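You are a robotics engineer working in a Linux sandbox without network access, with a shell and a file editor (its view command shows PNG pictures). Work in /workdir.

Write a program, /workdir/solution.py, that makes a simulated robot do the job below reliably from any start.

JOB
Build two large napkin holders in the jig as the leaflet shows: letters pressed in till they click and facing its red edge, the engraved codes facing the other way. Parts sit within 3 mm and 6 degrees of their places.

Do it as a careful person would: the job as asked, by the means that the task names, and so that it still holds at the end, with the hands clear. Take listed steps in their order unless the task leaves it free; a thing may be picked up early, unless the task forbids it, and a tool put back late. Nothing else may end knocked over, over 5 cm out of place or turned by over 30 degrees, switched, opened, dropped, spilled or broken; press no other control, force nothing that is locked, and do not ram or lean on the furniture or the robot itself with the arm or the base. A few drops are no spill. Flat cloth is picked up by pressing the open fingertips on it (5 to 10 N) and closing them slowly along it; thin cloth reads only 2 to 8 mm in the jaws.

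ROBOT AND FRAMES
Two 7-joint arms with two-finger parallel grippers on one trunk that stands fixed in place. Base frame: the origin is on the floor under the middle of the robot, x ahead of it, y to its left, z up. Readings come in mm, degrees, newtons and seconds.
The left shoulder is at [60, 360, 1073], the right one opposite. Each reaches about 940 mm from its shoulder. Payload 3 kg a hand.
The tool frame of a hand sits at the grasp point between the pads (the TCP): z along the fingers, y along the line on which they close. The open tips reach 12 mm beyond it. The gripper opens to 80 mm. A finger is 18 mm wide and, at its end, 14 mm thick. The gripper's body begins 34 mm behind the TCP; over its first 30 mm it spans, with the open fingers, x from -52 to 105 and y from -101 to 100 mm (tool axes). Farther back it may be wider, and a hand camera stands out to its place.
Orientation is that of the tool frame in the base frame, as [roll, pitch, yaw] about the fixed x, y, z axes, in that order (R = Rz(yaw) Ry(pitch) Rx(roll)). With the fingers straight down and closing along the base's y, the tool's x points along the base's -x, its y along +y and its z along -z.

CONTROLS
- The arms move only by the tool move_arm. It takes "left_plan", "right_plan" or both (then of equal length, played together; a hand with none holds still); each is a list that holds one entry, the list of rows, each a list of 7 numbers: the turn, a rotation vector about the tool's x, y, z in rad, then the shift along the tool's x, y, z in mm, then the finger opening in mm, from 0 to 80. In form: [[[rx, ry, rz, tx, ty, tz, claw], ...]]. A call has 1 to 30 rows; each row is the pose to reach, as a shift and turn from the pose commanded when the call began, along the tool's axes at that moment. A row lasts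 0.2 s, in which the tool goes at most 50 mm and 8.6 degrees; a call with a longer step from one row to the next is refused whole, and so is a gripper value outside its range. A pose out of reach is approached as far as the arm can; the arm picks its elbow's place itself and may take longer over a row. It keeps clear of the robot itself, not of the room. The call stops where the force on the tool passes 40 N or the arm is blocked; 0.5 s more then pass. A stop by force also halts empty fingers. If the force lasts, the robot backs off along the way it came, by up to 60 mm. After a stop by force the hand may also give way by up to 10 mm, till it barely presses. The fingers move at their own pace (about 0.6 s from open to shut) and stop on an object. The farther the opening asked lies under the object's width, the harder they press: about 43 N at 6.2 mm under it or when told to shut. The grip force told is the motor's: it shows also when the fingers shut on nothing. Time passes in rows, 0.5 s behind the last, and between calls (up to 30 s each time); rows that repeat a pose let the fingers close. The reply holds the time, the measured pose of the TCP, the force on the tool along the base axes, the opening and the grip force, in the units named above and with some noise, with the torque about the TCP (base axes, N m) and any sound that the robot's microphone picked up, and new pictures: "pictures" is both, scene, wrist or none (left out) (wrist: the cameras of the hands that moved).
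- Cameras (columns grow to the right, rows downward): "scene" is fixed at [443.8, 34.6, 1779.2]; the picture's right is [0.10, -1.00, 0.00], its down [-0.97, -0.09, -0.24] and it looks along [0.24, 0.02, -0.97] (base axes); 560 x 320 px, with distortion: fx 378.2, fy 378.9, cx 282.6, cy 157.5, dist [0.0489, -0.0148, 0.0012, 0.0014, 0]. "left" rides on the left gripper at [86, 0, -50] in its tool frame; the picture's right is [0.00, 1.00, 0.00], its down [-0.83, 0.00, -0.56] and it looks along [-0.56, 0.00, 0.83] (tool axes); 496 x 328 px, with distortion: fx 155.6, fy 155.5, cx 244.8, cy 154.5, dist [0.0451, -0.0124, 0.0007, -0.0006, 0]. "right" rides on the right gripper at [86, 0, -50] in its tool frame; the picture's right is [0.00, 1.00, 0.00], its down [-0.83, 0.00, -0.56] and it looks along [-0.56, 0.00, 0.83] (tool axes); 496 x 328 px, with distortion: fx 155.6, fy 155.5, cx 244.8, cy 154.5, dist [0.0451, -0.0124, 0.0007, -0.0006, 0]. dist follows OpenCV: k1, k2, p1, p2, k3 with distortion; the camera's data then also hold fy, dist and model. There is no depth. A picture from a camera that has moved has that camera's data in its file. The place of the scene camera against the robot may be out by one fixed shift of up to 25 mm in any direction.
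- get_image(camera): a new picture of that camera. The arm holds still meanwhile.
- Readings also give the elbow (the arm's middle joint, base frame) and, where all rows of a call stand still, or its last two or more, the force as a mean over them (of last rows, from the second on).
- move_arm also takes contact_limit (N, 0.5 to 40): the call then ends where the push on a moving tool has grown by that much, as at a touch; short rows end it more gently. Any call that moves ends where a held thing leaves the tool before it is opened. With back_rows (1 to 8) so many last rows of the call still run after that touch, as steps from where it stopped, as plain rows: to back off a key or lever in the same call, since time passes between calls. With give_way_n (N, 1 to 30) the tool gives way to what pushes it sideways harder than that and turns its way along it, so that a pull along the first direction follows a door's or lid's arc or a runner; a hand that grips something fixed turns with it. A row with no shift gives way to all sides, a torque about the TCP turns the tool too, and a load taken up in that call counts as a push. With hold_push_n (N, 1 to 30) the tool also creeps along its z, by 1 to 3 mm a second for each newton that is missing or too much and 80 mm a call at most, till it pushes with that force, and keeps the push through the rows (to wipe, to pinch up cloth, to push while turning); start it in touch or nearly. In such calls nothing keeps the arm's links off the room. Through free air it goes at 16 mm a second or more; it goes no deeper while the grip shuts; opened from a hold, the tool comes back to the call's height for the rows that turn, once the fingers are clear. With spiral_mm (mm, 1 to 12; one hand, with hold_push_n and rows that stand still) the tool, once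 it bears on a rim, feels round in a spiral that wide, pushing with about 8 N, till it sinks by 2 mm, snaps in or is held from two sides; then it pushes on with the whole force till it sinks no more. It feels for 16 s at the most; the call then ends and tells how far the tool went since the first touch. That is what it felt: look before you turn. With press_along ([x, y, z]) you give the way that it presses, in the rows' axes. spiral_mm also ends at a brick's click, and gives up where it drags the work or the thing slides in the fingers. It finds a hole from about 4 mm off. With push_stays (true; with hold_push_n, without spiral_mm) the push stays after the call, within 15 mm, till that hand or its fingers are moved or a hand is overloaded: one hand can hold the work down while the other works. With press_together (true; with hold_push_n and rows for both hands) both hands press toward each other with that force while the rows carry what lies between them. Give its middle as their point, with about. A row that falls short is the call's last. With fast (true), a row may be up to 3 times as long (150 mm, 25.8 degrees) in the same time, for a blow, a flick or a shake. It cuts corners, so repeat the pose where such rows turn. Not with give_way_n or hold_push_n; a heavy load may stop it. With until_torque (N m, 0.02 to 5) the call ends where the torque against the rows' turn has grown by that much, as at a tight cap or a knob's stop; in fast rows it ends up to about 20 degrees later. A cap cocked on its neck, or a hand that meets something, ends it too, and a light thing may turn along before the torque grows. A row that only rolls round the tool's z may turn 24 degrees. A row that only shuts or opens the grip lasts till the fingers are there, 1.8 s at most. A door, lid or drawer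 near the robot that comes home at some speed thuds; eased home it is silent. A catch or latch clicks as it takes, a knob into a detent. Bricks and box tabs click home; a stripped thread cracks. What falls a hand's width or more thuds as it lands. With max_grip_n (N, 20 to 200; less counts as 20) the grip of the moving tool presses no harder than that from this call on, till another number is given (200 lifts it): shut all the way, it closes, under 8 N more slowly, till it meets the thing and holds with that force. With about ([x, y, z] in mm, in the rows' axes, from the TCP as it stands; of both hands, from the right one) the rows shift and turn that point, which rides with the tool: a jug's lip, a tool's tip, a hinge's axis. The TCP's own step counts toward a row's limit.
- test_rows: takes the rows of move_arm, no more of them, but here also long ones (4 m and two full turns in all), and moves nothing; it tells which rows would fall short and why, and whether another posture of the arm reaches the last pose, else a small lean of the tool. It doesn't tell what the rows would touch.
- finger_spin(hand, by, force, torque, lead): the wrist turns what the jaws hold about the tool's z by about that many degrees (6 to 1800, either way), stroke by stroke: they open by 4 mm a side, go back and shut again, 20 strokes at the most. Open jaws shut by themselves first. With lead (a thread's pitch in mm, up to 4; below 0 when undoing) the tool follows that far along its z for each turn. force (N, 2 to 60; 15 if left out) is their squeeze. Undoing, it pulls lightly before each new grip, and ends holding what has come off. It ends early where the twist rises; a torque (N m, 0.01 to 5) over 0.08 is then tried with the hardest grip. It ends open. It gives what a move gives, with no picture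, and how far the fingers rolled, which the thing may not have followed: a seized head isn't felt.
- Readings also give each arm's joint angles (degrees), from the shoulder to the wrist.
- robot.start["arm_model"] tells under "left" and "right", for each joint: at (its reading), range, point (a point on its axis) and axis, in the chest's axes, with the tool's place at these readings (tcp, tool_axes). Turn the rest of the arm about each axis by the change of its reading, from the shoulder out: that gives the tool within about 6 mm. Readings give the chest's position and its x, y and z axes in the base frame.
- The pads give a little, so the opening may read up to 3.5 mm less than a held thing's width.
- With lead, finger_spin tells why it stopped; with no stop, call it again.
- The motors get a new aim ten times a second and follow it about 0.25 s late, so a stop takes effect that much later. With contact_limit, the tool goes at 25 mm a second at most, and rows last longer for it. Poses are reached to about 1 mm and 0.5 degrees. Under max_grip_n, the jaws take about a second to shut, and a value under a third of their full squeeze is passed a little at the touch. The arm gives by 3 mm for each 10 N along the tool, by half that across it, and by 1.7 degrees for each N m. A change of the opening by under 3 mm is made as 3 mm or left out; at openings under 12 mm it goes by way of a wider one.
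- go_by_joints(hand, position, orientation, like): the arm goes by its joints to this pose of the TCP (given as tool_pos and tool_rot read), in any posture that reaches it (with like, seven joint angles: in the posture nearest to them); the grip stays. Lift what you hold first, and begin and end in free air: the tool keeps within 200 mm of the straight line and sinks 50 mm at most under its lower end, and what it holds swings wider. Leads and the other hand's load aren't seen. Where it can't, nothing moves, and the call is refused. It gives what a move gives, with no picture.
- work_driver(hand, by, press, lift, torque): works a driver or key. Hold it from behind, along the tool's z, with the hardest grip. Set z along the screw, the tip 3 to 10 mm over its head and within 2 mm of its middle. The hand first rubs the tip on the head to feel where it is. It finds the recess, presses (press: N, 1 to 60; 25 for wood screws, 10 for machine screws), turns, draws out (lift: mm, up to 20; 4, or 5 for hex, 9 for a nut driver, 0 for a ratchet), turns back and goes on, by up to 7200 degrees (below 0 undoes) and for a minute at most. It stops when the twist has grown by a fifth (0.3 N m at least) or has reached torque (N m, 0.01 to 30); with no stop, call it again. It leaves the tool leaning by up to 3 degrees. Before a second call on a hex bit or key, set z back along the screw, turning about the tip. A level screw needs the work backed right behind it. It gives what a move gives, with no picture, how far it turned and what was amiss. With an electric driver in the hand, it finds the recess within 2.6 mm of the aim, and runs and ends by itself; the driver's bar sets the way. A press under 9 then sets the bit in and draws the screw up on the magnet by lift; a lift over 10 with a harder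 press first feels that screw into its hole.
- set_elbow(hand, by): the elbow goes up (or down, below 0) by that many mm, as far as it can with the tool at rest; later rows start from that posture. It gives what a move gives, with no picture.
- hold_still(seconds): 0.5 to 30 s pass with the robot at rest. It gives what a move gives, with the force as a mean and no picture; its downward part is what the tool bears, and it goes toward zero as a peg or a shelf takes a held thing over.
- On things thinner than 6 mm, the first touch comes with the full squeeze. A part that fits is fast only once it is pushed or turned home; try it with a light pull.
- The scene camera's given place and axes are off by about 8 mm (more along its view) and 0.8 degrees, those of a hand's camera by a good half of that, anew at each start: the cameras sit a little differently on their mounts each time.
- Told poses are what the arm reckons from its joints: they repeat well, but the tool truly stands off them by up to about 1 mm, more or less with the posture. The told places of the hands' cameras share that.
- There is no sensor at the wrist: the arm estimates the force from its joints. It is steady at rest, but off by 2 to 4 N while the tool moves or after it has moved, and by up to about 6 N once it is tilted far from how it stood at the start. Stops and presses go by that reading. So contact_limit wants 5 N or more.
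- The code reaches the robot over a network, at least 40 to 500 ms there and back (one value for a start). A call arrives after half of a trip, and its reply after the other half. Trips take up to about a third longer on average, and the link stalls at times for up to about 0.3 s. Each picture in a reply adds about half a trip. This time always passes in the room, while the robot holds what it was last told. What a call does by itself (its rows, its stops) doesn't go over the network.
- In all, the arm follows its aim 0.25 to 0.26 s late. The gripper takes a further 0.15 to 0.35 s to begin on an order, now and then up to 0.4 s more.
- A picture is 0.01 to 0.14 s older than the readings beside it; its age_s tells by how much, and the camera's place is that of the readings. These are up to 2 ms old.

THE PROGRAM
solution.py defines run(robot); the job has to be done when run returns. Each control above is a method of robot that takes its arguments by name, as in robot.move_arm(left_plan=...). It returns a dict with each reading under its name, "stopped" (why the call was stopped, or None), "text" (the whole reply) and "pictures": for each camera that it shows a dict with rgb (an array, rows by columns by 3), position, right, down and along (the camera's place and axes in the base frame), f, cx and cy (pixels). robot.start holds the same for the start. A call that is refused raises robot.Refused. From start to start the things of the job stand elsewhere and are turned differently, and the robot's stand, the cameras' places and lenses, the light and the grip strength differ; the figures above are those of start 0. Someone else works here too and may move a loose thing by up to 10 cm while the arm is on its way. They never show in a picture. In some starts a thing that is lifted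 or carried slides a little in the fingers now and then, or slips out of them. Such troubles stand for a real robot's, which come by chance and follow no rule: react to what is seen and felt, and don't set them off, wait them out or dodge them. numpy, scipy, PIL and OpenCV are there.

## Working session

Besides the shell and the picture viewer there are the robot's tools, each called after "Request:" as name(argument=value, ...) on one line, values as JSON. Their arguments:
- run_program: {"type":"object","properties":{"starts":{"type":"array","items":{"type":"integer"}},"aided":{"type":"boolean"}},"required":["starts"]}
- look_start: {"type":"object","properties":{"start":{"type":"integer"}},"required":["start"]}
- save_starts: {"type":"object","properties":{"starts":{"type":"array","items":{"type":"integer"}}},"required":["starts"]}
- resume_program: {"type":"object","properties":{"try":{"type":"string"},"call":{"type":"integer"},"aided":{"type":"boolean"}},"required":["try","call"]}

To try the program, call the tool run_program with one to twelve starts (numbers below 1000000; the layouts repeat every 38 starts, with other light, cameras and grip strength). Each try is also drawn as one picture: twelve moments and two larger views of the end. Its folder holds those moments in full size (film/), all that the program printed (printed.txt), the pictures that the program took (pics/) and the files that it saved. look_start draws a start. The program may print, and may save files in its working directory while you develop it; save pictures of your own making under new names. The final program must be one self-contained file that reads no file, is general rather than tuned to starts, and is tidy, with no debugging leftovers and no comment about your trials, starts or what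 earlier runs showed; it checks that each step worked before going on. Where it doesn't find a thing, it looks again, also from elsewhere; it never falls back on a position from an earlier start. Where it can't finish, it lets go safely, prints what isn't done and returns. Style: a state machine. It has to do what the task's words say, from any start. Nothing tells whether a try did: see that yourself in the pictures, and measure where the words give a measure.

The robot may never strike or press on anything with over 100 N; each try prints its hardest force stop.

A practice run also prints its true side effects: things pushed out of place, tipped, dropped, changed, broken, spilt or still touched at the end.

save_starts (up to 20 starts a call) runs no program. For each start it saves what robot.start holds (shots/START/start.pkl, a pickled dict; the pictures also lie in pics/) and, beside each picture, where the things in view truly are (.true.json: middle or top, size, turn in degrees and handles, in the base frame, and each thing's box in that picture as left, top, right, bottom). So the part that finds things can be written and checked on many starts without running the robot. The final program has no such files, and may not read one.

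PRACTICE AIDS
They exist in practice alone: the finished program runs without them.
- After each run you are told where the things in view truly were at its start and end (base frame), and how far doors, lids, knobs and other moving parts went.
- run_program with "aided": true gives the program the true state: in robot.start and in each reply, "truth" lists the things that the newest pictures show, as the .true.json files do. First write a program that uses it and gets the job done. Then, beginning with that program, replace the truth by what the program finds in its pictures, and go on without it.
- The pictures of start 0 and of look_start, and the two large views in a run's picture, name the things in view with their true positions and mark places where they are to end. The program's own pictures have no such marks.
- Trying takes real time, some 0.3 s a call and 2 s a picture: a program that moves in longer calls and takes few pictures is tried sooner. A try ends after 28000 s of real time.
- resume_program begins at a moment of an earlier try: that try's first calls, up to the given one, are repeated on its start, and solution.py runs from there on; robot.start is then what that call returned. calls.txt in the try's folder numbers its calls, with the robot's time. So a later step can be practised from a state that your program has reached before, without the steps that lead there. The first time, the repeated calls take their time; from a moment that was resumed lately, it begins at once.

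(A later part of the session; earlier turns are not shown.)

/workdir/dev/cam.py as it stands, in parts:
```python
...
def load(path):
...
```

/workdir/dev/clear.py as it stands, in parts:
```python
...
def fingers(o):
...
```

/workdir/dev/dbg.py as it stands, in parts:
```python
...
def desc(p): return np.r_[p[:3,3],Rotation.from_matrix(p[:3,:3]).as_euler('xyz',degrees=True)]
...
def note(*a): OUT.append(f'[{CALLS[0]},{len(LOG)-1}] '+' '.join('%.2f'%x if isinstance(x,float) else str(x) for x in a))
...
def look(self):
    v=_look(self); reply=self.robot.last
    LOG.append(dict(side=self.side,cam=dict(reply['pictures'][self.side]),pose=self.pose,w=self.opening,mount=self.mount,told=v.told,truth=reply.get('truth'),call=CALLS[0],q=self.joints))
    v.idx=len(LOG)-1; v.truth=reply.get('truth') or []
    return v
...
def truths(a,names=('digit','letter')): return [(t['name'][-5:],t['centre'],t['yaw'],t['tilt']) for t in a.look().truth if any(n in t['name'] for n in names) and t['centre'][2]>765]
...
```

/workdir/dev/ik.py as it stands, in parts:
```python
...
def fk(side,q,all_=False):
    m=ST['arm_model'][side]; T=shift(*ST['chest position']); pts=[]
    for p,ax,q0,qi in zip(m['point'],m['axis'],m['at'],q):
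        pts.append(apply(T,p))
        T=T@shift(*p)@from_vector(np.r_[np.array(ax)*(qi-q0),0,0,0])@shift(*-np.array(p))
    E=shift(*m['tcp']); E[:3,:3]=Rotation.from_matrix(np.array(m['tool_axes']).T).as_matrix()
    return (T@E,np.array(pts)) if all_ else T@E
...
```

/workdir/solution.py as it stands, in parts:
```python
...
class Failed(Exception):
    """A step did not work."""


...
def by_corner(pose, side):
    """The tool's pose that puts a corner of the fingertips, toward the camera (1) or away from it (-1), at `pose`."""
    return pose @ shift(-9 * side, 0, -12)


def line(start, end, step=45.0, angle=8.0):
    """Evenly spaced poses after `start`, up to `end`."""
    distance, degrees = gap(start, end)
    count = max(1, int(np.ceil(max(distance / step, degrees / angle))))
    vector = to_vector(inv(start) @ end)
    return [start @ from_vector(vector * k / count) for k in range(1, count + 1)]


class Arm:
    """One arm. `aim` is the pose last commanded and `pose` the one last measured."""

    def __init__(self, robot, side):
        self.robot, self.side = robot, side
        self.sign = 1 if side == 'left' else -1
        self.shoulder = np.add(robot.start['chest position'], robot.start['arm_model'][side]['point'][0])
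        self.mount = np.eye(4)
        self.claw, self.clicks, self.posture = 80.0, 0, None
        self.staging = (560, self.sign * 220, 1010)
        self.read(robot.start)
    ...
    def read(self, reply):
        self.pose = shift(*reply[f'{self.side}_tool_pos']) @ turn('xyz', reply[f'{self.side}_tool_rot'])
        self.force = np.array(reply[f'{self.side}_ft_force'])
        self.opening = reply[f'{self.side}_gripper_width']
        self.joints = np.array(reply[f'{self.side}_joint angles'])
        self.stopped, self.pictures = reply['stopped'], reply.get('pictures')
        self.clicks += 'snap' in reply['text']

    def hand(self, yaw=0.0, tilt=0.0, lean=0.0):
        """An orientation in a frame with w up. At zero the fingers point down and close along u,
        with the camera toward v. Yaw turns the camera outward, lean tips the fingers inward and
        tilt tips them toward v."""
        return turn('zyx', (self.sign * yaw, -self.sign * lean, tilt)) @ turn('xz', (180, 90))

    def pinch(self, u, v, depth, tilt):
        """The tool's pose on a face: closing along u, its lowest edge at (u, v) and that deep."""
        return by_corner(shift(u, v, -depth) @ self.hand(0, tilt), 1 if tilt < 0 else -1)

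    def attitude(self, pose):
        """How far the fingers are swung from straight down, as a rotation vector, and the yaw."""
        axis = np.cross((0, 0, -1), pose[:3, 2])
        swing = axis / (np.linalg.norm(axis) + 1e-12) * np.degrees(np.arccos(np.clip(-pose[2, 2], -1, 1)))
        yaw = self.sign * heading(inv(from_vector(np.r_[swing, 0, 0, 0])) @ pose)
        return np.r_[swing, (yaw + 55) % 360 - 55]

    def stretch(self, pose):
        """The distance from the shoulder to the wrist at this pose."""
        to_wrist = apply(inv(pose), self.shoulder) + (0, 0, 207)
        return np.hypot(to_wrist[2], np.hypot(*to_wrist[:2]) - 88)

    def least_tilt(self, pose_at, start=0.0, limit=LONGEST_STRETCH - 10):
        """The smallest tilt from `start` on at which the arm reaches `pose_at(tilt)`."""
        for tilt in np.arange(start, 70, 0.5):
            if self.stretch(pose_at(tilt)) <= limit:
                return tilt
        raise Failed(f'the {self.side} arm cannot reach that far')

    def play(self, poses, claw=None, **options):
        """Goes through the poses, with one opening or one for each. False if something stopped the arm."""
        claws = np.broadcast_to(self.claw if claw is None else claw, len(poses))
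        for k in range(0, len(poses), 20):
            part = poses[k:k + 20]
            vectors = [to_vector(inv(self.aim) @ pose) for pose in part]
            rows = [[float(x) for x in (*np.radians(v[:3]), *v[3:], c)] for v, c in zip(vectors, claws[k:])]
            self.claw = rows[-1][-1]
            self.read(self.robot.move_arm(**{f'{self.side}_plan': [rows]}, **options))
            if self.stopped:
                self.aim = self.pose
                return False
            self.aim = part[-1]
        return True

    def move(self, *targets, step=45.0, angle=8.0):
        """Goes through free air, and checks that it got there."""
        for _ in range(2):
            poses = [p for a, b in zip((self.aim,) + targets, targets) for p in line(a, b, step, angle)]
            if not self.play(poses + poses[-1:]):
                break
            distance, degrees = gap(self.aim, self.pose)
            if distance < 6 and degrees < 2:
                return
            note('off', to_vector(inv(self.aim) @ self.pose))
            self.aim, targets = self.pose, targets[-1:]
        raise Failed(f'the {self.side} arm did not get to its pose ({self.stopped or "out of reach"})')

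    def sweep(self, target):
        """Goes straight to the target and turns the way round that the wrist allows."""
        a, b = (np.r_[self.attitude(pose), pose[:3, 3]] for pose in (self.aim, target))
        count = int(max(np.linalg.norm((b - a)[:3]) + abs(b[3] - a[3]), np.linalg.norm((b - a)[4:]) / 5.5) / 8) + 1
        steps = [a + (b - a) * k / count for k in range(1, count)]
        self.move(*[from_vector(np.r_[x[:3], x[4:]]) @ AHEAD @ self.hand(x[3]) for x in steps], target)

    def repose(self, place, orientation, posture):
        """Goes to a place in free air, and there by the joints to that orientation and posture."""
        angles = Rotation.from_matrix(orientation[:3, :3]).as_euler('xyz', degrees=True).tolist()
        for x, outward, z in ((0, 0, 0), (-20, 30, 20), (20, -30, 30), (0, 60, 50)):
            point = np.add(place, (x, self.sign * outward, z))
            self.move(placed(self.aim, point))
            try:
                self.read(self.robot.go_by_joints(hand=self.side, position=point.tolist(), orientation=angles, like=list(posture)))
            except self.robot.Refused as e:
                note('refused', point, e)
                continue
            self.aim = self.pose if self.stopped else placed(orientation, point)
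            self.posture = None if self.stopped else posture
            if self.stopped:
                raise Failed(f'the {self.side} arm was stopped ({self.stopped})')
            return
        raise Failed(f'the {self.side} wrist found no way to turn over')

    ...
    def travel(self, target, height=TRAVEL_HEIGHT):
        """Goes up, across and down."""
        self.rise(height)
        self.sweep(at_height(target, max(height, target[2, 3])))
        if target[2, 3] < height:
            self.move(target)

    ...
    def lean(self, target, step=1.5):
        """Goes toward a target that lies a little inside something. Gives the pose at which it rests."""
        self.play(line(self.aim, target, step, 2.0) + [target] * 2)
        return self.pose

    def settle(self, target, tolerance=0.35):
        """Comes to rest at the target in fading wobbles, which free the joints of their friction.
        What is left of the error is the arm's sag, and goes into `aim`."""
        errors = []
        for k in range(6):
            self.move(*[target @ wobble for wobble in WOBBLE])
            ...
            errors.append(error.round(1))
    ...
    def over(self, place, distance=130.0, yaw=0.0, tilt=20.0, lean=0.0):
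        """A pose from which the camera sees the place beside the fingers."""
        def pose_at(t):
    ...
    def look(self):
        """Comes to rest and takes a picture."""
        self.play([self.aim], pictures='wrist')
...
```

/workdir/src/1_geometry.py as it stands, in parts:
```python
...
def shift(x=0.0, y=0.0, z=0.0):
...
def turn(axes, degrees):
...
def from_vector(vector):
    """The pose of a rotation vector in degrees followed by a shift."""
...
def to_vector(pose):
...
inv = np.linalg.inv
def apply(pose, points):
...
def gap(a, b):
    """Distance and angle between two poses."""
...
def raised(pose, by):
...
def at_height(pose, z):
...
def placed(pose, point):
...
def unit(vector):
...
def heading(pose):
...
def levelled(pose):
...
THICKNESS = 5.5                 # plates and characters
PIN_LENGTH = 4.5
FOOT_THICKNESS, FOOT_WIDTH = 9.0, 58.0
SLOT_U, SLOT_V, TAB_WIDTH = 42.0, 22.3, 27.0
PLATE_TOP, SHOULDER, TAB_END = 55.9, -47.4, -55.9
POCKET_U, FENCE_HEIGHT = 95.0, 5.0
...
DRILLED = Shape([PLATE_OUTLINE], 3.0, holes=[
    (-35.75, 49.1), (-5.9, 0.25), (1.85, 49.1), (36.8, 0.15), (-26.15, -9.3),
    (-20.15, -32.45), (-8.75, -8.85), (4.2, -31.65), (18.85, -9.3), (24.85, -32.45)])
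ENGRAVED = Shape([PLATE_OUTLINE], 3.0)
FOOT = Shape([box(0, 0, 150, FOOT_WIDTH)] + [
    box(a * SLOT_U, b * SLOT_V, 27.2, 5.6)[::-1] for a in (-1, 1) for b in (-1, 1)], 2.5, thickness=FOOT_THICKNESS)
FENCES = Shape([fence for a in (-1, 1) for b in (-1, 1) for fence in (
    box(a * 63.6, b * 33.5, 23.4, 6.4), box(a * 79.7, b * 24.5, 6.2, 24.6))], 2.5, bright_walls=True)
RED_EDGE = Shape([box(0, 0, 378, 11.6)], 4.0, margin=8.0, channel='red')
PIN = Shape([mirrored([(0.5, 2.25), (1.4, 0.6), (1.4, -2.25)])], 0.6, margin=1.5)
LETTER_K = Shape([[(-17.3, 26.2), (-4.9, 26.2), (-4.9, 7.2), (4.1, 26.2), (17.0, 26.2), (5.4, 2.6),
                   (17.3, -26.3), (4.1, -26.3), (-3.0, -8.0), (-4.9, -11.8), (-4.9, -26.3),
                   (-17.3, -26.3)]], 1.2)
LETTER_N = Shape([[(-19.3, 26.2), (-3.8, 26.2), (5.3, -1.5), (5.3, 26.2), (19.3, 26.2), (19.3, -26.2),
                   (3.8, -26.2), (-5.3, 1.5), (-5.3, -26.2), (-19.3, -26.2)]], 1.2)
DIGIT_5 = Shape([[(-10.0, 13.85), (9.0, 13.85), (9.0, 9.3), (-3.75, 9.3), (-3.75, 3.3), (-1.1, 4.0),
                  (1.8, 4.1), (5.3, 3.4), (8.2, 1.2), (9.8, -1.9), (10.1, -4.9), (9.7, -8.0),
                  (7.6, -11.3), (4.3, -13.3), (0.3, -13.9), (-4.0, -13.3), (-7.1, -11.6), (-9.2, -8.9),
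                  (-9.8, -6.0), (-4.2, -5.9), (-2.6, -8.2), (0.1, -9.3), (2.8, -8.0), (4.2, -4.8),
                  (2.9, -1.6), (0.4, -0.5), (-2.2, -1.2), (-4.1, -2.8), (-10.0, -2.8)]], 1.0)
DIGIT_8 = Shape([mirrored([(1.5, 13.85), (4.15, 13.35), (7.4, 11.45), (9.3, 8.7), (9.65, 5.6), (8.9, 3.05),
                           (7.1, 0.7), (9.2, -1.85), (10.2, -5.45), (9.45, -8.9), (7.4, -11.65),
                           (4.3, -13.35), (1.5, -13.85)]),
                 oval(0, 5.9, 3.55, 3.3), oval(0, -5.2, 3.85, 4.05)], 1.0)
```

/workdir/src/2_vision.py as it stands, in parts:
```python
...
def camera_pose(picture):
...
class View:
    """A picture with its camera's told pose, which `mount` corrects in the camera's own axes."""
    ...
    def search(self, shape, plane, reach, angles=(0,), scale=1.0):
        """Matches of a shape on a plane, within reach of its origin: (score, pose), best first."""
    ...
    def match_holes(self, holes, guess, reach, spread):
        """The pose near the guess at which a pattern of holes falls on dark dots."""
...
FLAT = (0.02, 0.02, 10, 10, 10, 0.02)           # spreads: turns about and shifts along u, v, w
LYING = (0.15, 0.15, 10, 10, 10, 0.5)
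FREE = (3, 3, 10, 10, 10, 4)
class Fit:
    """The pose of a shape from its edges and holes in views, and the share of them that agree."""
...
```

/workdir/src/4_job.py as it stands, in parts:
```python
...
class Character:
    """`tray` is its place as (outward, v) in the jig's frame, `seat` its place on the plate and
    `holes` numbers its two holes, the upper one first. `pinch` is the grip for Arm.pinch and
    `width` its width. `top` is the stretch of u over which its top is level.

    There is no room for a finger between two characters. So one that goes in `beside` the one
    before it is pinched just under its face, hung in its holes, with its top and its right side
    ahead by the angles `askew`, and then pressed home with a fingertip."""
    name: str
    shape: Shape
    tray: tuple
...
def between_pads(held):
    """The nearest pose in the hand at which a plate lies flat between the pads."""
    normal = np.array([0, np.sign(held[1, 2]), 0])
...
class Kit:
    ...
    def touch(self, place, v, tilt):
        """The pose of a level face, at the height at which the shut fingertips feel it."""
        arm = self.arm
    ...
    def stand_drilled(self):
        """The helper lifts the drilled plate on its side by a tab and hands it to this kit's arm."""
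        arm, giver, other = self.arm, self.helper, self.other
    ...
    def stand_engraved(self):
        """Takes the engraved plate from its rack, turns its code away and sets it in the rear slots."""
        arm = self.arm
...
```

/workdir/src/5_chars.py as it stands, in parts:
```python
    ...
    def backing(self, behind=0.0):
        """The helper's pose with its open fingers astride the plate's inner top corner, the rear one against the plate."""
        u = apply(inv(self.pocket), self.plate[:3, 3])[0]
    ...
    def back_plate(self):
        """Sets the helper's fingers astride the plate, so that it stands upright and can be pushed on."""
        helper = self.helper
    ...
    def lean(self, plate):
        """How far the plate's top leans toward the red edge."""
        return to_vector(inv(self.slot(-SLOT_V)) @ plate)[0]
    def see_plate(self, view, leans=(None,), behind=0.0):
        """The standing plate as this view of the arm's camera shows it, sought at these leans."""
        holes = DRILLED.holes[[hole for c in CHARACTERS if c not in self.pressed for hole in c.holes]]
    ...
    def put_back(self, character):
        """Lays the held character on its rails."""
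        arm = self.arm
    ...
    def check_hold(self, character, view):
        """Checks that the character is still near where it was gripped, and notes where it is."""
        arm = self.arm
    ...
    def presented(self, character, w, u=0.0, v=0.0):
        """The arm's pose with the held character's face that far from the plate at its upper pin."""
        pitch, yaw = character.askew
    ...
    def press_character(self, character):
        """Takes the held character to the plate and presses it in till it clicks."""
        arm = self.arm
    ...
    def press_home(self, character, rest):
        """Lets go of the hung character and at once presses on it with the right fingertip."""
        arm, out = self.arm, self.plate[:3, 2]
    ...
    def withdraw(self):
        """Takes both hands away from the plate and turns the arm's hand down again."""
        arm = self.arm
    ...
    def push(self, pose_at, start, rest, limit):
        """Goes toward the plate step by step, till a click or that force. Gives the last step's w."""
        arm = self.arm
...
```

View /workdir/v/a.png

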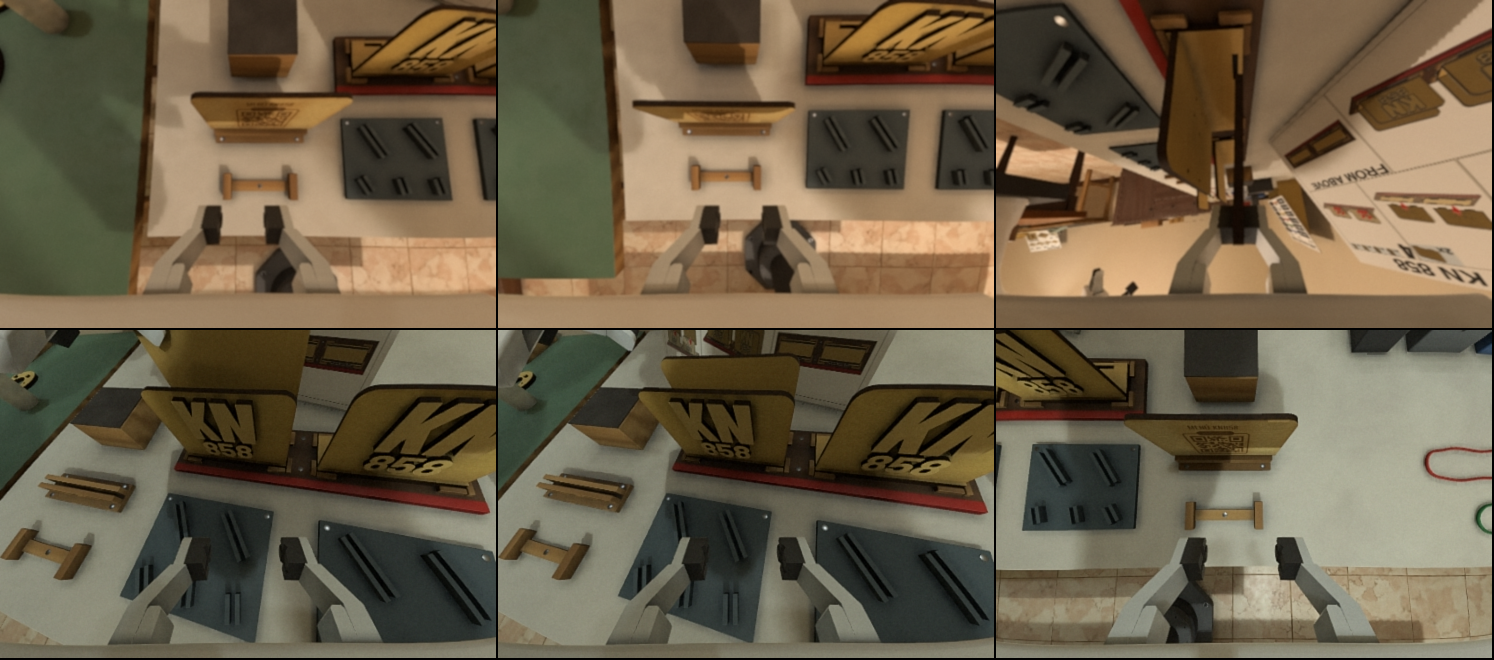

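```bash
cd /workdir; cat > src/3_arm.py <<'E'


# ---------------------------------------------------------------- the arms

class Failed(Exception):
    """A step did not work."""


AHEAD = turn('z', -90)          # a frame in which v points away from the robot
TRAVEL_HEIGHT = 905.0
LONGEST_STRETCH = 715.0
WRIST_DOWN = np.array((20, 15, 0, 120, 0, 55, -120))            # postures, as joint angles
WRIST_AHEAD = np.array((30, 10, -5, 135, -135, 40, -20))
WRIST_INWARD = np.array((15, 0, 0, 135, 65, 35, 75))
WRIST_ROUND = np.array((45, 35, -38, 110, -20, 52, 110))
SWING = ((0, 0, 0), (0.35, 45, 30), (0.7, 70, 25), (1, 75, 0))  # from down to ahead: share of the way, tilt, heading
WOBBLE = [shift(*(2.0 * (1 - k / 17) * np.array([np.cos(2.1 * k), np.sin(2.1 * k), (-1) ** k]))) for k in range(18)]


def by_corner(pose, side):
    """The tool's pose that puts a corner of the fingertips, toward the camera (1) or away from it (-1), at `pose`."""
    return pose @ shift(-9 * side, 0, -12)


def line(start, end, step=45.0, angle=8.0):
    """Evenly spaced poses after `start`, up to `end`."""
    distance, degrees = gap(start, end)
    count = max(1, int(np.ceil(max(distance / step, degrees / angle))))
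    vector = to_vector(inv(start) @ end)
    return [start @ from_vector(vector * k / count) for k in range(1, count + 1)]


class Arm:
    """One arm. `aim` is the pose last commanded and `pose` the one last measured.
    `load` is the part in the hand and `held` its pose in the tool's frame."""

    def __init__(self, robot, side):
        self.robot, self.side = robot, side
        self.sign = 1 if side == 'left' else -1
        self.shoulder = np.add(robot.start['chest position'], robot.start['arm_model'][side]['point'][0])
        self.mount = np.eye(4)
        self.claw, self.clicks = 80.0, 0
        self.load = self.held = None
        self.staging = (560, self.sign * 220, 1010)
        self.parking = shift(430, self.sign * 370, 1000) @ AHEAD @ self.hand(45)
        self.read(robot.start)
        self.aim = self.pose
        self.camera = inv(self.pose) @ camera_pose(robot.start['pictures'][side])

    def read(self, reply, aim=None):
        self.pose = shift(*reply[f'{self.side}_tool_pos']) @ turn('xyz', reply[f'{self.side}_tool_rot'])
        self.force = np.array(reply[f'{self.side}_ft_force'])
        self.opening = reply[f'{self.side}_gripper_width']
        self.joints = np.array(reply[f'{self.side}_joint angles'])
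        self.stopped, self.pictures = reply['stopped'], reply.get('pictures')
        self.aim = self.pose if self.stopped else aim
        self.clicks += 'snap' in reply['text']
        if self.load and (self.opening < 2 or 'left the tool' in reply['text']):
            self.unload(Status.ASTRAY)
            raise Failed(f'it slipped out of the {self.side} hand')

    # ------------------------------------------------------------ poses

    def hand(self, yaw=0.0, tilt=0.0, lean=0.0):
        """An orientation in a frame with w up. At zero the fingers point down and close along u,
        with the camera toward v. Yaw turns the camera outward, lean tips the fingers inward and
        tilt tips them toward v."""
        return turn('zyx', (self.sign * yaw, -self.sign * lean, tilt)) @ turn('xz', (180, 90))

    def pinch(self, u, v, depth, tilt):
        """The tool's pose on a face: closing along u, its lowest edge at (u, v) and that deep."""
        return by_corner(shift(u, v, -depth) @ self.hand(0, tilt), 1 if tilt < 0 else -1)

    def attitude(self, pose):
        """How far the fingers are swung from straight down, as a rotation vector, and the yaw."""
        swing = unit(np.array([pose[1, 2], -pose[0, 2], 0])) * np.degrees(np.arccos(np.clip(-pose[2, 2], -1, 1)))
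        yaw = self.sign * heading(from_vector(np.r_[-swing, 0, 0, 0]) @ pose)
        return np.r_[swing, (yaw + 55) % 360 - 55]

    def stretch(self, pose):
        """The distance from the shoulder to the wrist at this pose."""
        to_wrist = (self.shoulder - pose[:3, 3]) @ pose[:3, :3] + (0, 0, 207)
        return np.hypot(to_wrist[2], np.hypot(*to_wrist[:2]) - 88)

    def least_tilt(self, pose_at, start=0.0, limit=LONGEST_STRETCH - 10):
        """The smallest tilt from `start` on at which the arm reaches `pose_at(tilt)`."""
        for tilt in np.arange(start, 70, 0.5):
            if self.stretch(pose_at(tilt)) <= limit:
                return tilt
        raise Failed(f'the {self.side} arm cannot reach that far')

    def facing(self, place, distance, yaw=0.0, tilt=0.0, lean=0.0):
        """A pose from which the camera sees the place beside the fingers."""
        return place @ self.hand(yaw, tilt, lean) @ shift(0.33 * distance - 86, 0, 50 - 0.95 * distance)

    def over(self, place, distance=130.0, yaw=0.0, tilt=20.0, lean=0.0):
        """Like `facing`, with more tilt where the reach asks for it."""
        tilt = self.least_tilt(lambda t: self.facing(place, distance, yaw, t, lean), tilt, LONGEST_STRETCH - 20)
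        return self.facing(place, distance, yaw, tilt, lean)

    @property
    def turned_up(self):
        """Whether the wrist is turned over, so that the fingers can point ahead."""
        return self.joints[4] < -75 and self.aim[0, 2] > 0.7

    # ------------------------------------------------------------ motions

    def play(self, poses, claw=None, **options):
        """Goes through the poses. False if something stopped the arm."""
        self.claw = self.claw if claw is None else claw
        for k in range(0, len(poses), 20):
            vectors = [to_vector(inv(self.aim) @ pose) for pose in poses[k:k + 20]]
            rows = [[float(x) for x in (*np.radians(v[:3]), *v[3:], self.claw)] for v in vectors]
            self.read(self.robot.move_arm(**{f'{self.side}_plan': [rows]}, **options), poses[k:k + 20][-1])
            if self.stopped:
                return False
        return True

    def move(self, *targets, step=45.0, angle=8.0):
        """Goes through free air, and checks that it got there."""
        for _ in range(2):
            poses = [p for a, b in zip((self.aim,) + targets, targets) for p in line(a, b, step, angle)]
            if not self.play(poses + poses[-1:]):
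                break
            distance, degrees = gap(self.aim, self.pose)
            if distance < 6 and degrees < 2:
                return
            note('off', to_vector(inv(self.aim) @ self.pose))
            self.aim, targets = self.pose, targets[-1:]
        raise Failed(f'the {self.side} arm did not get to its pose ({self.stopped or "out of reach"})')

    def sweep(self, target):
        """Goes straight to the target and turns the way round that the wrist allows."""
        a, b = (np.r_[self.attitude(pose), pose[:3, 3]] for pose in (self.aim, target))
        count = int(max(np.linalg.norm((b - a)[:3]) + abs(b[3] - a[3]), np.linalg.norm((b - a)[4:]) / 5.5) / 8) + 1
        steps = [a + (b - a) * k / count for k in range(1, count)]
        self.move(*[from_vector(np.r_[x[:3], x[4:]]) @ AHEAD @ self.hand(x[3]) for x in steps], target)

    def rise(self, height):
        if self.aim[2, 3] < height - 1:
            self.move(at_height(self.aim, height))

    def travel(self, target, height=TRAVEL_HEIGHT):
        """Goes up, across and down."""
        self.rise(height)
        self.sweep(at_height(target, max(height, target[2, 3])))
        if target[2, 3] < height:
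            self.move(target)

    def by_joints(self, pose, posture):
        """Goes to the pose by the joints, in the posture nearest to that one. False if there is no way."""
        angles = Rotation.from_matrix(pose[:3, :3]).as_euler('xyz', degrees=True)
        try:
            reply = self.robot.go_by_joints(hand=self.side, position=pose[:3, 3].tolist(), orientation=angles.tolist(), like=posture.tolist())
        except self.robot.Refused as e:
            note('refused', desc(pose), e)
            return False
        self.read(reply, pose)
        note('joints', self.side, self.joints.round(), '%.1f' % self.robot.dt)
        if self.stopped:
            raise Failed(f'the {self.side} arm was stopped ({self.stopped})')
        return True

    def repose(self, point, orientation, posture):
        """Goes to a point in free air, and there by the joints to that orientation and posture."""
        for x, outward, z in ((0, 0, 0), (-20, 30, 20), (20, -30, 30), (0, 60, 50)):
            self.move(placed(self.aim, np.add(point, (x, self.sign * outward, z))))
            if self.by_joints(placed(orientation, self.aim[:3, 3]), posture):
                return
        raise Failed(f'the {self.side} wrist found no way to turn over')

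    def swing(self, place, up):
        """Turns the wrist up or down at a place, in steps so short that the fingers stay near it."""
        steps = [(place @ turn('z', self.sign * outward) @ self.hand(0, tilt), WRIST_DOWN + share * (WRIST_AHEAD - WRIST_DOWN))
                 for share, tilt, outward in SWING[::1 if up else -1]]
        self.move(steps[0][0])
        if not all(self.by_joints(*step) for step in steps[1:]):
            self.repose(raised(place, 110)[:3, 3], *steps[-1])

    def turn_up(self):
        if not self.turned_up:
            self.repose(self.staging, AHEAD @ self.hand(0, 70), WRIST_AHEAD)

    def park(self):
        """Takes the arm out of the way, in its plain posture."""
        if gap(self.aim, self.parking)[0] > 1:
            self.rise(960)
            if self.turned_up:
                self.move(shift(*self.staging) @ AHEAD @ self.hand(0, 70))
            self.repose(self.staging, self.parking, WRIST_DOWN)
            self.move(self.parking)

    def lean(self, target, step=1.5):
        """Goes toward a target that lies a little inside something. Gives the pose at which it rests."""
        self.play(line(self.aim, target, step, 2.0) + [target] * 2)
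        return self.pose

    def settle(self, target, tolerance=0.35):
        """Comes to rest at the target in fading wobbles, which free the joints of their friction.
        What is left of the error is the arm's sag, and goes into `aim`."""
        for k in range(6):
            self.move(*[target @ wobble for wobble in WOBBLE])
            error = self.pose[:3, 3] - target[:3, 3]
            if gap(self.pose, target)[1] > 0.7:
                self.aim = self.pose
            elif (np.abs(error) < tolerance).all():
                break
            else:
                self.aim = shift(*error / (k + 1)) @ self.aim

    def touch(self, place, v, tilt):
        """The pose of a level face, at the height at which the shut fingertips feel it."""
        tips = self.pinch(0, v, 0, tilt)
        self.move(raised(place, 3) @ tips)
        height = (self.lean(raised(place, -2.5) @ tips, 1) @ inv(tips))[2, 3]
        note('touch', height - place[2, 3], self.force)
        self.move(raised(place, 8) @ tips)
        return at_height(place, height)

    # ------------------------------------------------------------ the fingers and the camera

    def grip(self, opening, force=200):
        """Opens or shuts the fingers."""
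        self.play([self.aim] * 3, opening, max_grip_n=force)

    def seize(self, part, pose, width, force=200):
        """Shuts the fingers on the part at that pose, and checks that they hold something of that width."""
        self.grip(0, force)
        note('seize', part.name, self.opening, width)
        if not width - 3.5 < self.opening < width + 2:
            self.grip(min(max(width, self.opening) + 8, 80))
            raise Failed(f'the {self.side} hand did not get hold of it')
        self.load, self.held = part, inv(self.pose) @ pose
        part.status = Status.HELD

    def unload(self, status):
        self.load.pose, self.load.status = self.pose @ self.held, status
        self.load = None

    def release(self, opening, status):
        """Lets go of the load, which then has that status."""
        self.unload(status)
        self.grip(min(opening, 80))

    def look(self):
        """Comes to rest and takes a picture."""
        self.play([self.aim], pictures='wrist')
        return View(self.pictures[self.side], self.pose @ self.camera, self.mount, self.pose, self.opening)
E
rm src/4_job.py src/5_chars.py
cat > src/4_kit.py <<'E'


# ---------------------------------------------------------------- a kit and its parts

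UPRIGHT = turn('x', 90)         # a plate that stands with its face toward the red edge
TRAY_TOP = 12.3                 # the faces of the characters on their rails, in the jig's frame
CALIBRATION_VIEWS = [(105, 200, 0, 20), (150, 110, 0, 20), (55, 110, 0, 20), (105, 120, 0, -5), (105, 130, 0, 45),
                     (105, 120, 45, 10), (105, 120, 90, 0, -15), (105, 120, 90, 0, 15), (105, 120, 135, 0),
                     (135, 110, 180, -10), (75, 110, 180, -10)]
AROUND = np.array(sorted(product(range(-2, 3), repeat=2), key=lambda p: p[0] ** 2 + 1.1 * p[1] ** 2))


class Status(Enum):
    WAITING = auto()            # at its home
    ASTRAY = auto()             # somewhere near its pose
    HELD = auto()
    FITTED = auto()
    LEFT = auto()               # given up


def find_jig(arm):
    """The jig's pose, from its red edge."""
    for x, outward, tilt in ((560, 60, 25), (480, 0, 15), (620, 160, 35), (560, -60, 25)):
        arm.travel(shift(x, outward * arm.sign, 1000) @ AHEAD @ arm.hand(0, tilt))
        view = arm.look()
        score, pose = view.search(RED_EDGE, shift(730, 0, 748) @ AHEAD, 200, range(-12, 13, 3), 0.5)[0]
        fit = Fit(RED_EDGE, [view], pose, FLAT)
        note('jig', score, fit.share)
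        if score > 0.5:
            return fit.pose @ shift(0, 46.4)
    raise Failed('the jig was not found')


class Kit:
    """The pocket and the parts on one side, with the arm on that side and the other as its helper."""

    def __init__(self, arm, helper, jig):
        self.arm, self.helper, self.jig = arm, helper, jig
        self.out = -arm.sign
        self.pocket = self.place(POCKET_U, 0, 0)
        self.other = self.foot = self.front = self.rear = None
        self.characters = []

    def place(self, outward, v, w):
        return self.jig @ shift(self.out * outward, v, w)

    def calibrate(self):
        """Finds how the arm's camera sits, from views of the two letters and a touch on one of them."""
        arm = self.arm
        letters = {glyph.shape: self.place(*glyph.tray, TRAY_TOP) for glyph in GLYPHS if not glyph.digit}
        sightings = []
        for outward, distance, *angles in CALIBRATION_VIEWS:
            arm.travel(arm.over(self.place(outward, -129.5, TRAY_TOP), distance, *angles), 0 if sightings else TRAVEL_HEIGHT)
            view = arm.look()
            for shape, place in letters.items():
                fit = Fit(shape, [view], view.search(shape, place, 20)[0][1], (0.7, 0.7, 10, 10, 10, 5))
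                if fit.share > 0.6:
                    sightings.append((shape, view, fit))
        if len(sightings) < 6:
            raise Failed(f'the {arm.side} camera did not see the letters')
        _, poses, _ = calibrate(sightings)
        letter, v = (poses[LETTER_N], 0) if LETTER_N in poses else (poses[LETTER_K], -6)
        arm.grip(0)
        arm.travel(raised(letter, 20) @ arm.pinch(0, v, 0, 3), 0)
        height = arm.touch(letter, v, 3)[2, 3]
        arm.grip(80)
        arm.mount, _, scatter = calibrate(sightings, height)
        note('mount', to_vector(arm.mount), scatter, len(sightings))
        if scatter > 0.5:
            raise Failed(f'the views of the {arm.side} camera do not agree')

    def measure_pocket(self):
        arm = self.arm
        views = []
        for distance, *angles in ((150, 0, 30), (130, 90, 10, -10)):
            arm.travel(arm.over(self.pocket @ shift(0, -10), distance, *angles), 860)
            views.append(arm.look())
        top = views[0].search(FENCES, raised(self.pocket, FENCE_HEIGHT), 15, (-2, 0, 2))[0][1]
        fit = Fit(FENCES, views, top, LYING[:5] + (3,))
        note('pocket', desc(fit.pose), fit.share)
        if fit.share < 0.3:
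            raise Failed(f'the {arm.side} pocket was not found')
        self.pocket = raised(levelled(fit.pose), -FENCE_HEIGHT)
        self.jig = self.pocket @ shift(-self.out * POCKET_U)

    def list_parts(self, other):
        self.other = other
        self.foot, self.front, self.rear = Foot(self), DrilledPlate(self), EngravedPlate(self)
        self.characters = [Character(self, glyph) for glyph in GLYPHS]

    def watch(self):
        """The helper's view of the foot from the front."""
        helper = self.helper
        pose = helper.over(self.foot.pose @ shift(-self.out * 20, -25, 37), 200, 0, 60, 15)
        if not helper.turned_up:
            helper.turn_up()
            helper.travel(shift(-50) @ pose)
        helper.move(pose)
        return helper.look()


class Part:
    """A part of a kit. It waits at `home`, and `pose` is where it was last seen or left.

    It is built in by `find`, `take` and `install`, once the part that it `needs` is fitted."""

    def __init__(self, kit, name, shape, home, needs=None):
        self.kit, self.arm, self.helper, self.out = kit, kit.arm, kit.helper, kit.out
        self.name, self.shape, self.needs = f'{kit.arm.side} {name}', shape, needs
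        self.home = self.pose = home
        self.status, self.failures = Status.WAITING, 0

    def accept(self, fit, share):
        """Takes the fit for the part's pose at home, if it is good enough."""
        note('find', self.name, desc(inv(self.pose) @ fit.pose), fit.share, fit.holes)
        if fit.share < share:
            self.status = Status.ASTRAY
            raise Failed('it is not where it was expected')
        self.pose = fit.pose

    def sight(self, arm, distance, height=TRAVEL_HEIGHT, spread=LYING, **angles):
        """Looks at the part where it lies flat, and fits its shape."""
        arm.travel(arm.over(levelled(self.pose), distance, **angles), height)
        view = arm.look()
        return Fit(self.shape, [view], view.search(self.shape, levelled(self.pose), 25, range(-10, 11, 5))[0][1], spread)

    def back_off(self):
        """Takes the hands out of tight places, after a step has failed."""
        for arm in (self.arm, self.helper):
            if arm.load:
                arm.move(raised(arm.aim, 20))
            elif gap(arm.aim, arm.parking)[0] > 1:
                arm.move(arm.aim @ shift(0, 0, -25))


class Foot(Part):
    def __init__(self, kit):
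        super().__init__(kit, 'foot', FOOT, kit.place(315, -200.5, 14.6))

    @property
    def seat(self):
        return raised(self.kit.pocket, FOOT_THICKNESS)

    def find(self):
        self.helper.park()
        self.accept(self.sight(self.arm, 170, yaw=180, tilt=0), 0.45)

    def take(self):
        """Pushes the foot a little away from the rack behind it, and grips it across its width."""
        arm = self.arm
        arm.grip(0)
        start, end = (by_corner(levelled(self.pose) @ shift(0, v, -6) @ arm.hand(180, 10), 1) for v in (34, 22))
        arm.travel(start, 0)
        arm.move(end, step=3)
        arm.move(raised(start, 25))
        arm.grip(80)
        self.pose = self.pose @ shift(0, -8)
        self.accept(self.sight(arm, 170, 0, yaw=180, tilt=0), 0.45)
        gripped = levelled(self.pose) @ shift(0, -7)
        arm.travel(by_corner(gripped @ shift(self.out * 10, 0, -6) @ arm.hand(90, 3, 20), 1))
        arm.seize(self, gripped, FOOT_WIDTH)
        arm.move(shift(-15, 0, 30) @ arm.aim)

    def measure_hold(self):
        arm = self.arm
        fit = Fit(FOOT, [arm.look()], arm.pose @ arm.held, FREE, 10)
        note('held', desc(inv(arm.pose @ arm.held) @ fit.pose), fit.share)
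        arm.held = inv(arm.pose) @ fit.pose

    def install(self):
        """Lays the foot between the fences. Where the reach asks for a tilt, it is slid against the near ones."""
        arm, pocket = self.arm, self.kit.pocket

        def pose_at(tilt, u=0.0, v=0.0, w=0.0):
            return pocket @ shift(u, v - FOOT_WIDTH / 2, w) @ turn('x', tilt) @ shift(0, FOOT_WIDTH / 2, FOOT_THICKNESS) @ inv(arm.held)

        self.measure_hold()
        tilt = arm.least_tilt(lambda t: pose_at(t, 0, 2), 1)
        behind = 2.5 if tilt > 7 else 0.0
        if gap(arm.aim, pose_at(tilt))[0] > 80:
            arm.move(placed(arm.aim, self.kit.place(150, -200, 60)[:3, 3]))
        arm.travel(pose_at(tilt, 0, behind, 25), 0)
        self.measure_hold()
        for u, v in 1.2 * AROUND[:9] + (0, behind):
            arm.settle(pose_at(tilt, u, v, 9), 0.5)
            height = (arm.lean(pose_at(tilt, u, v, -2)) - pose_at(tilt))[2, 3]
            note('down', tilt, u, v, height, arm.force)
            if height < (4.4 if behind else 2.5):
                break
        else:
            raise Failed('it did not go between the fences')
        arm.lean(pose_at(tilt, u, v, height))
        if behind:
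            arm.lean(pose_at(tilt, u, -2, height), 1)
            arm.lean(placed(arm.aim, arm.pose[:3, 3]))
        arm.release(FOOT_WIDTH + 6, Status.ASTRAY)
        arm.move(raised(arm.aim, 30))
        arm.grip(80)
        self.pose = self.seat
        self.accept(self.sight(arm, 140, 0, FREE, tilt=25), 0.45)
        if not self.seated(self.pose):
            raise Failed('it does not lie flat in its pocket')
        self.status = Status.FITTED

    def seated(self, pose):
        error = to_vector(inv(self.seat) @ pose)
        return np.abs(error[:3]).max() < 2.5 and np.abs(error[3:]).max() < 3
E
cat > src/5_plates.py <<'E'


# ---------------------------------------------------------------- the plates

BASE = shift(0, SHOULDER, -THICKNESS / 2)       # the line on which a plate stands


def above_foot(points, _):
    return points[:, 1] > SHOULDER + 4


def between_pads(held):
    """The nearest pose in the hand at which a plate lies flat between the pads."""
    normal = np.array([0, np.sign(held[1, 2]), 0])
    pose = placed(from_vector(np.r_[np.degrees(np.cross(held[:3, 2], normal)), 0, 0, 0]) @ held, held[:3, 3])
    pose[1, 3] = normal[1] * THICKNESS / 2
    return pose


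class Plate(Part):
    """A plate, whose face is the side that ends toward the red edge. Its slots are at `slot_v`.

    From the block on the helper's side, the helper lifts it by a tab and hands it to the arm."""

    def __init__(self, kit, name, shape, slot_v):
        self.block, self.slot_v = kit.other.place(315, 22.5, 51.3), slot_v
        super().__init__(kit, name, shape, self.block, kit.foot)

    @property
    def seat(self):
        return levelled(self.kit.foot.pose) @ shift(0, self.slot_v - THICKNESS / 2, -SHOULDER) @ UPRIGHT

    def seated(self, pose):
        error = to_vector(inv(self.seat @ BASE) @ pose @ BASE)
        return np.abs(error[:3]).max() < 6 and np.abs(error[3:]).max() < 4

    def lean(self, pose):
        """How far the plate's top leans toward the red edge."""
        return to_vector(inv(self.seat) @ pose)[0]

    def leaning(self, pose, degrees):
        return pose @ BASE @ turn('x', degrees - self.lean(pose)) @ inv(BASE)

    def by_top(self, depth, outward=48.0):
        """The arm's pose with its fingers astride the plate's top."""
        return shift(self.out * outward, PLATE_TOP - depth, -THICKNESS / 2) @ inv(UPRIGHT) @ self.arm.hand(90, 0, 35)

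    def find(self):
        self.arm.park()
        self.accept(self.sight(self.helper, 140, tilt=25), 0.45)

    def take(self):
        giver, plate = self.helper, levelled(self.pose)

        def pose_at(tilt, clear=-0.8):
            return by_corner(plate @ shift(-self.out * SLOT_U, SHOULDER - clear, -9) @ giver.hand(0, tilt), 1)

        tilt = giver.least_tilt(pose_at)
        giver.grip(TAB_WIDTH + 11)
        giver.travel(pose_at(tilt, 7), 880)
        giver.settle(pose_at(tilt, 4), 0.6)
        giver.lean(pose_at(tilt))
        giver.seize(self, plate, TAB_WIDTH)
        self.arm.grip(30)
        self.arm.travel(self.meeting() @ self.by_top(12) @ shift(0, 0, -110))
        giver.move(raised(giver.aim, 20))

    def meeting(self):
        """The plate's pose as it changes hands."""
        return self.kit.place(45, -55, 145) @ UPRIGHT

    def measure_hold(self, holder, viewer):
        fit = self.fit(viewer.look(), holder.pose @ holder.held)
        note('held', desc(inv(holder.pose @ holder.held) @ fit.pose), fit.share, fit.holes)
        holder.held = inv(holder.pose) @ fit.pose

    def hand_over(self):
        arm, giver = self.arm, self.helper
        self.measure_hold(giver, giver)
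        if not giver.turned_up:
            giver.rise(890)
            giver.swing(self.kit.other.place(120, -75, 145), up=True)
        giver.travel(self.meeting() @ inv(giver.held), 885)
        self.measure_hold(giver, giver)
        plate = giver.pose @ giver.held
        arm.grip(30)
        arm.travel(plate @ self.by_top(12) @ shift(0, 0, -30))
        arm.move(plate @ self.by_top(12), step=15)
        arm.seize(self, plate, THICKNESS)
        giver.release(40, Status.HELD)
        giver.move(giver.aim @ shift(0, 0, -70))
        self.measure_hold(arm, giver)
        arm.held = between_pads(arm.held)

    def hover(self, height, across=0.0, behind=0.0, tilt=None):
        """The arm's pose with the held plate that high over its slots, its top tipped toward the
        robot as far as the arm's reach asks for."""
        def pose_at(t):
            tabs = shift(0, TAB_END, -THICKNESS / 2)
            return self.seat @ shift(across, height, -behind) @ tabs @ turn('x', t) @ inv(tabs) @ inv(self.arm.held)

        return pose_at(self.arm.least_tilt(pose_at, 0, LONGEST_STRETCH - 3) if tilt is None else tilt)

    def install(self):
        arm = self.arm
        if self.helper.load:
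            self.hand_over()
        error = self.line_up()
        arm.held = arm.held @ from_vector(error * (0, 0, 1, 1, 1, 0))
        for across, behind in (1.6, 1.3) * AROUND[:21 if self.failures else 9]:
            seat = self.hover(0, across, behind)
            arm.move(raised(seat, 15))
            arm.settle(raised(seat, 13), 0.5)
            height = (arm.lean(raised(seat, 3.5), 2.5) - seat)[2, 3]
            if height < 5.5:
                height = (arm.lean(raised(seat, -3), 2.5) - seat)[2, 3]
            note('insert', across, behind, desc(inv(self.seat) @ arm.pose @ arm.held), arm.force)
            if height < 3:
                break
        else:
            raise Failed('its tabs did not find their slots')
        arm.lean(raised(seat, height))
        arm.release(14, Status.ASTRAY)
        arm.move(self.in_reach(self.hover(height, across, behind, 0)), step=3)
        arm.move(arm.aim @ shift(0, 0, -50))
        self.pose = self.seat
        fit = self.standing(self.helper.look())
        if fit.share < 0.4 or not self.seated(fit.pose):
            raise Failed('it does not stand in its slots')
        self.status = Status.FITTED
        self.helper.move(shift(-60) @ self.helper.aim)

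    def in_reach(self, pose):
        """The pose, with the fingers tipped away from the robot as far as the arm's reach asks for."""
        def pose_at(tilt):
            return placed(turn('y', -tilt) @ pose, pose[:3, 3])

        return pose_at(self.arm.least_tilt(pose_at, 0, LONGEST_STRETCH - 3))

    def straighten(self):
        """Sets the standing plate upright between the nearly shut fingers."""
        arm = self.arm
        astride = self.in_reach(self.leaning(self.pose, 0) @ self.by_top(0, 58))
        arm.grip(30)
        arm.travel(astride @ shift(0, 0, -40), 930)
        arm.settle(astride, 0.5)
        for opening in (20, 13, 8.5, 8.5, 30):
            arm.grip(opening)
        arm.move(astride @ shift(0, 0, -50))


class DrilledPlate(Plate):
    """The front plate. While a character is pressed in, the helper backs it at the v of `backstop`."""

    def __init__(self, kit):
        super().__init__(kit, 'drilled plate', DRILLED, -SLOT_V)
        self.backstop, self.backed = THICKNESS / 2 - SLOT_V + 0.5, False

    def fit(self, view, guess):
        return Fit(DRILLED, [view], view.match_holes(DRILLED.holes, guess, 15, FREE), FREE, 2.5)

    def line_up(self):
        """Brings the plate over its slots. Gives how far the helper sees it off there."""
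        arm, foot = self.arm, self.kit.foot.pose
        arm.rise(self.hover(60)[2, 3])
        view = self.kit.watch()
        seen = Fit(FOOT, [view], view.search(FOOT, foot, 8)[0][1], (0.4, 0.4, 1, 5, 5, 3))
        arm.move(self.hover(45), self.hover(16))
        fit = self.fit(self.helper.look(), arm.pose @ arm.held)
        note('plate', desc(inv(arm.pose @ arm.held) @ fit.pose), fit.share, fit.holes, 'foot', desc(inv(foot) @ seen.pose), seen.share)
        return to_vector(inv(arm.pose @ arm.held) @ shift(*(foot - seen.pose)[:3, 3]) @ fit.pose)

    def standing(self, view):
        fit = Fit(DRILLED, [view], self.leaning(self.pose, 0), (1.5, 0.3, 1, 3, 3, 3), 6, above_foot, self.open_holes())
        note('front', desc(inv(self.seat) @ fit.pose), fit.share, fit.holes)
        return fit

    def open_holes(self):
        return DRILLED.holes[[hole for c in self.kit.characters if c.status is not Status.FITTED for hole in c.glyph.holes]]

    def see(self, view, leans=(-2, 0.5, 3), behind=0.0):
        """The standing plate as this view of the arm's camera shows it, sought at these leans."""
        holes = self.open_holes()
        spread = (1, 0.7, 1, 2, 2, 2) if len(holes) == len(DRILLED.holes) else (1, 0.5, 0.15, 1.5, 0.4 if len(holes) > 4 else 0.02, 1.5)
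        fits = []
        for lean in leans:
            guess = self.leaning(self.pose @ shift(0, 0, -behind), lean)
            guess = Fit(DRILLED, [view], guess, (1, 0.02, 0.02, 1, 0.02, 1), 10, above_foot, holes[:0]).pose
            fits.append(Fit(DRILLED, [view], guess, spread, 4, above_foot, holes))
        fit = max(fits, key=lambda fit: fit.share + fit.holes / 10)
        note('plate', to_vector(inv(self.kit.pocket @ shift(0, -SLOT_V - THICKNESS / 2, FOOT_THICKNESS - SHOULDER) @ UPRIGHT) @ fit.pose), fit.holes, fit.share)
        return fit.pose

    def backing(self):
        """The helper's pose with its open fingers astride the plate's inner top corner, the rear one against the plate."""
        pocket = self.kit.pocket
        u = apply(inv(pocket), self.pose[:3, 3])[0]
        corner = pocket @ shift(u - self.out * 67, self.backstop, FOOT_THICKNESS - SHOULDER + 46.5)
        return corner @ turn('xz', (42, -self.out * 67)) @ turn('xz', (180, 90)) @ shift(0, self.out * 4.9, -12)

    def way_in(self):
        """The helper's poses from where it stands by up to the plate."""
        backing = self.backing()
        return shift(0, self.out * 120, 90) @ backing, shift(0, self.out * 25, 45) @ backing, backing @ shift(0, 0, -20)

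    def stand_by(self):
        helper, standby = self.helper, self.way_in()[0]
        if gap(helper.aim, standby)[0] > 20:
            self.arm.park()
            helper.park()
            helper.grip(28)
            helper.repose(helper.staging, standby, WRIST_INWARD)
            helper.move(at_height(standby, 980), standby)

    def back(self):
        """Sets the helper's fingers astride the plate, so that it stands upright and can be pushed on."""
        helper, self.backed = self.helper, True
        helper.move(*self.way_in()[1:])
        helper.move(self.backing(), step=5)
        helper.grip(13)
        for _ in range(2 * (len(self.open_holes()) == len(DRILLED.holes))):
            self.pose = self.see(self.arm.look(), (-1, 1.5))
            lean = self.lean(self.pose)
            self.backstop += 1.65 * np.clip(lean - 0.3, -2, 2.5) if abs(lean) > 0.7 else -1.0
            helper.move(self.backing(), step=1)
            if lean > 0.7:
                break

    def free(self):
        if self.backed:
            self.helper.grip(28)
            self.helper.move(*self.way_in()[::-1])
            self.backed = False


class EngravedPlate(Plate):
    """The rear plate. It waits upright in a rack, with its code toward the robot."""

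    def __init__(self, kit):
        super().__init__(kit, 'engraved plate', ENGRAVED, SLOT_V)
        self.home = self.pose = kit.place(315, -110.5 - THICKNESS / 2, 56) @ UPRIGHT @ ENGRAVED.flip
        self.needs = kit.front

    def fit(self, view, guess):
        return Fit(ENGRAVED, [view], guess, FREE, 10)

    def find(self):
        if self.home is self.block:
            return super().find()
        arm, views = self.arm, []
        self.helper.park()
        for outward, tilt in ((25, 35), (-25, 25)):
            place = self.pose @ ENGRAVED.flip @ inv(UPRIGHT) @ shift(self.out * outward, 0, 10)
            arm.travel(arm.over(place, 180, 0, tilt), 0 if views else TRAVEL_HEIGHT)
            views.append(arm.look())
        fit = Fit(ENGRAVED, views, self.pose @ ENGRAVED.flip, FREE, 10)
        fit.pose = fit.pose @ ENGRAVED.flip
        self.accept(fit, 0.4)

    def take(self):
        """Lifts the plate out of its rack and turns its code away."""
        if self.home is self.block:
            return super().take()
        arm, grasp = self.arm, self.pose @ self.by_top(8)
        self.kit.watch()
        arm.grip(30)
        arm.rise(980)
        arm.repose(raised(grasp, 140)[:3, 3], grasp, WRIST_ROUND)
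        arm.move(grasp @ shift(0, 0, -40))
        arm.settle(grasp, 0.5)
        arm.seize(self, self.pose, THICKNESS)
        arm.held = inv(self.by_top(8))
        arm.move(raised(arm.aim, 30), step=10)
        arm.move(raised(arm.aim, 35))
        arm.sweep(self.kit.place(300, -65, 120) @ UPRIGHT @ inv(arm.held))
        arm.move(self.hover(63, self.out * 180))

    def line_up(self):
        """Brings the plate over its slots. Gives how far the helper sees it off there."""
        arm, front = self.arm, self.kit.front
        if apply(inv(self.seat), arm.aim[:3, 3])[2] > 30:
            arm.move(self.hover(115, 0, -75), self.hover(115))
        arm.move(self.hover(63), self.hover(45))
        view = self.kit.watch()
        seen = front.standing(view).pose @ BASE
        fit = Fit(ENGRAVED, [view], arm.pose @ arm.held, (0.3, 0.3, 5, 5, 5, 1), 10, lambda points, _: points[:, 1] > -10)
        note('rear', desc(inv(arm.pose @ arm.held) @ fit.pose), fit.share)
        return to_vector(inv(arm.pose @ arm.held) @ fit.pose) - to_vector(inv(front.pose @ BASE) @ seen)

    @property
    def seat(self):
        return levelled(self.kit.front.pose @ BASE @ inv(UPRIGHT)) @ shift(0, 2 * SLOT_V) @ UPRIGHT @ inv(BASE)

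    def standing(self, view):
        fit = Fit(ENGRAVED, [view], self.seat, (1.5, 0.3, 5, 5, 5, 1), 10, lambda points, _: points[:, 1] > 25)
        note('rear', desc(inv(self.seat) @ fit.pose), fit.share)
        return fit
E
cat > src/6_chars.py <<'E'


# ---------------------------------------------------------------- the characters

@dataclass(frozen=True)
class Glyph:
    """`tray` is its place as (outward, v) in the jig's frame, `seat` its place on the plate and
    `holes` numbers its two holes, the upper one first. `pinch` is the grip for Arm.pinch and
    `width` its width.

    There is no room for a finger between two characters. So one that goes in `beside` the one
    before it is pinched just under its face, hung in its holes, with its top and its right side
    ahead by the angles `askew`, and then pressed home with a fingertip.

    One that lies too near the standing plate for the hand is first `moved` along its rails."""
    name: str
    shape: Shape
    tray: tuple
    seat: tuple
    holes: tuple
    pinch: tuple
    width: float
    askew: tuple
    beside: bool
    moved: tuple = ()

    @property
    def digit(self):
        return self.pinch[3] < 0

    @property
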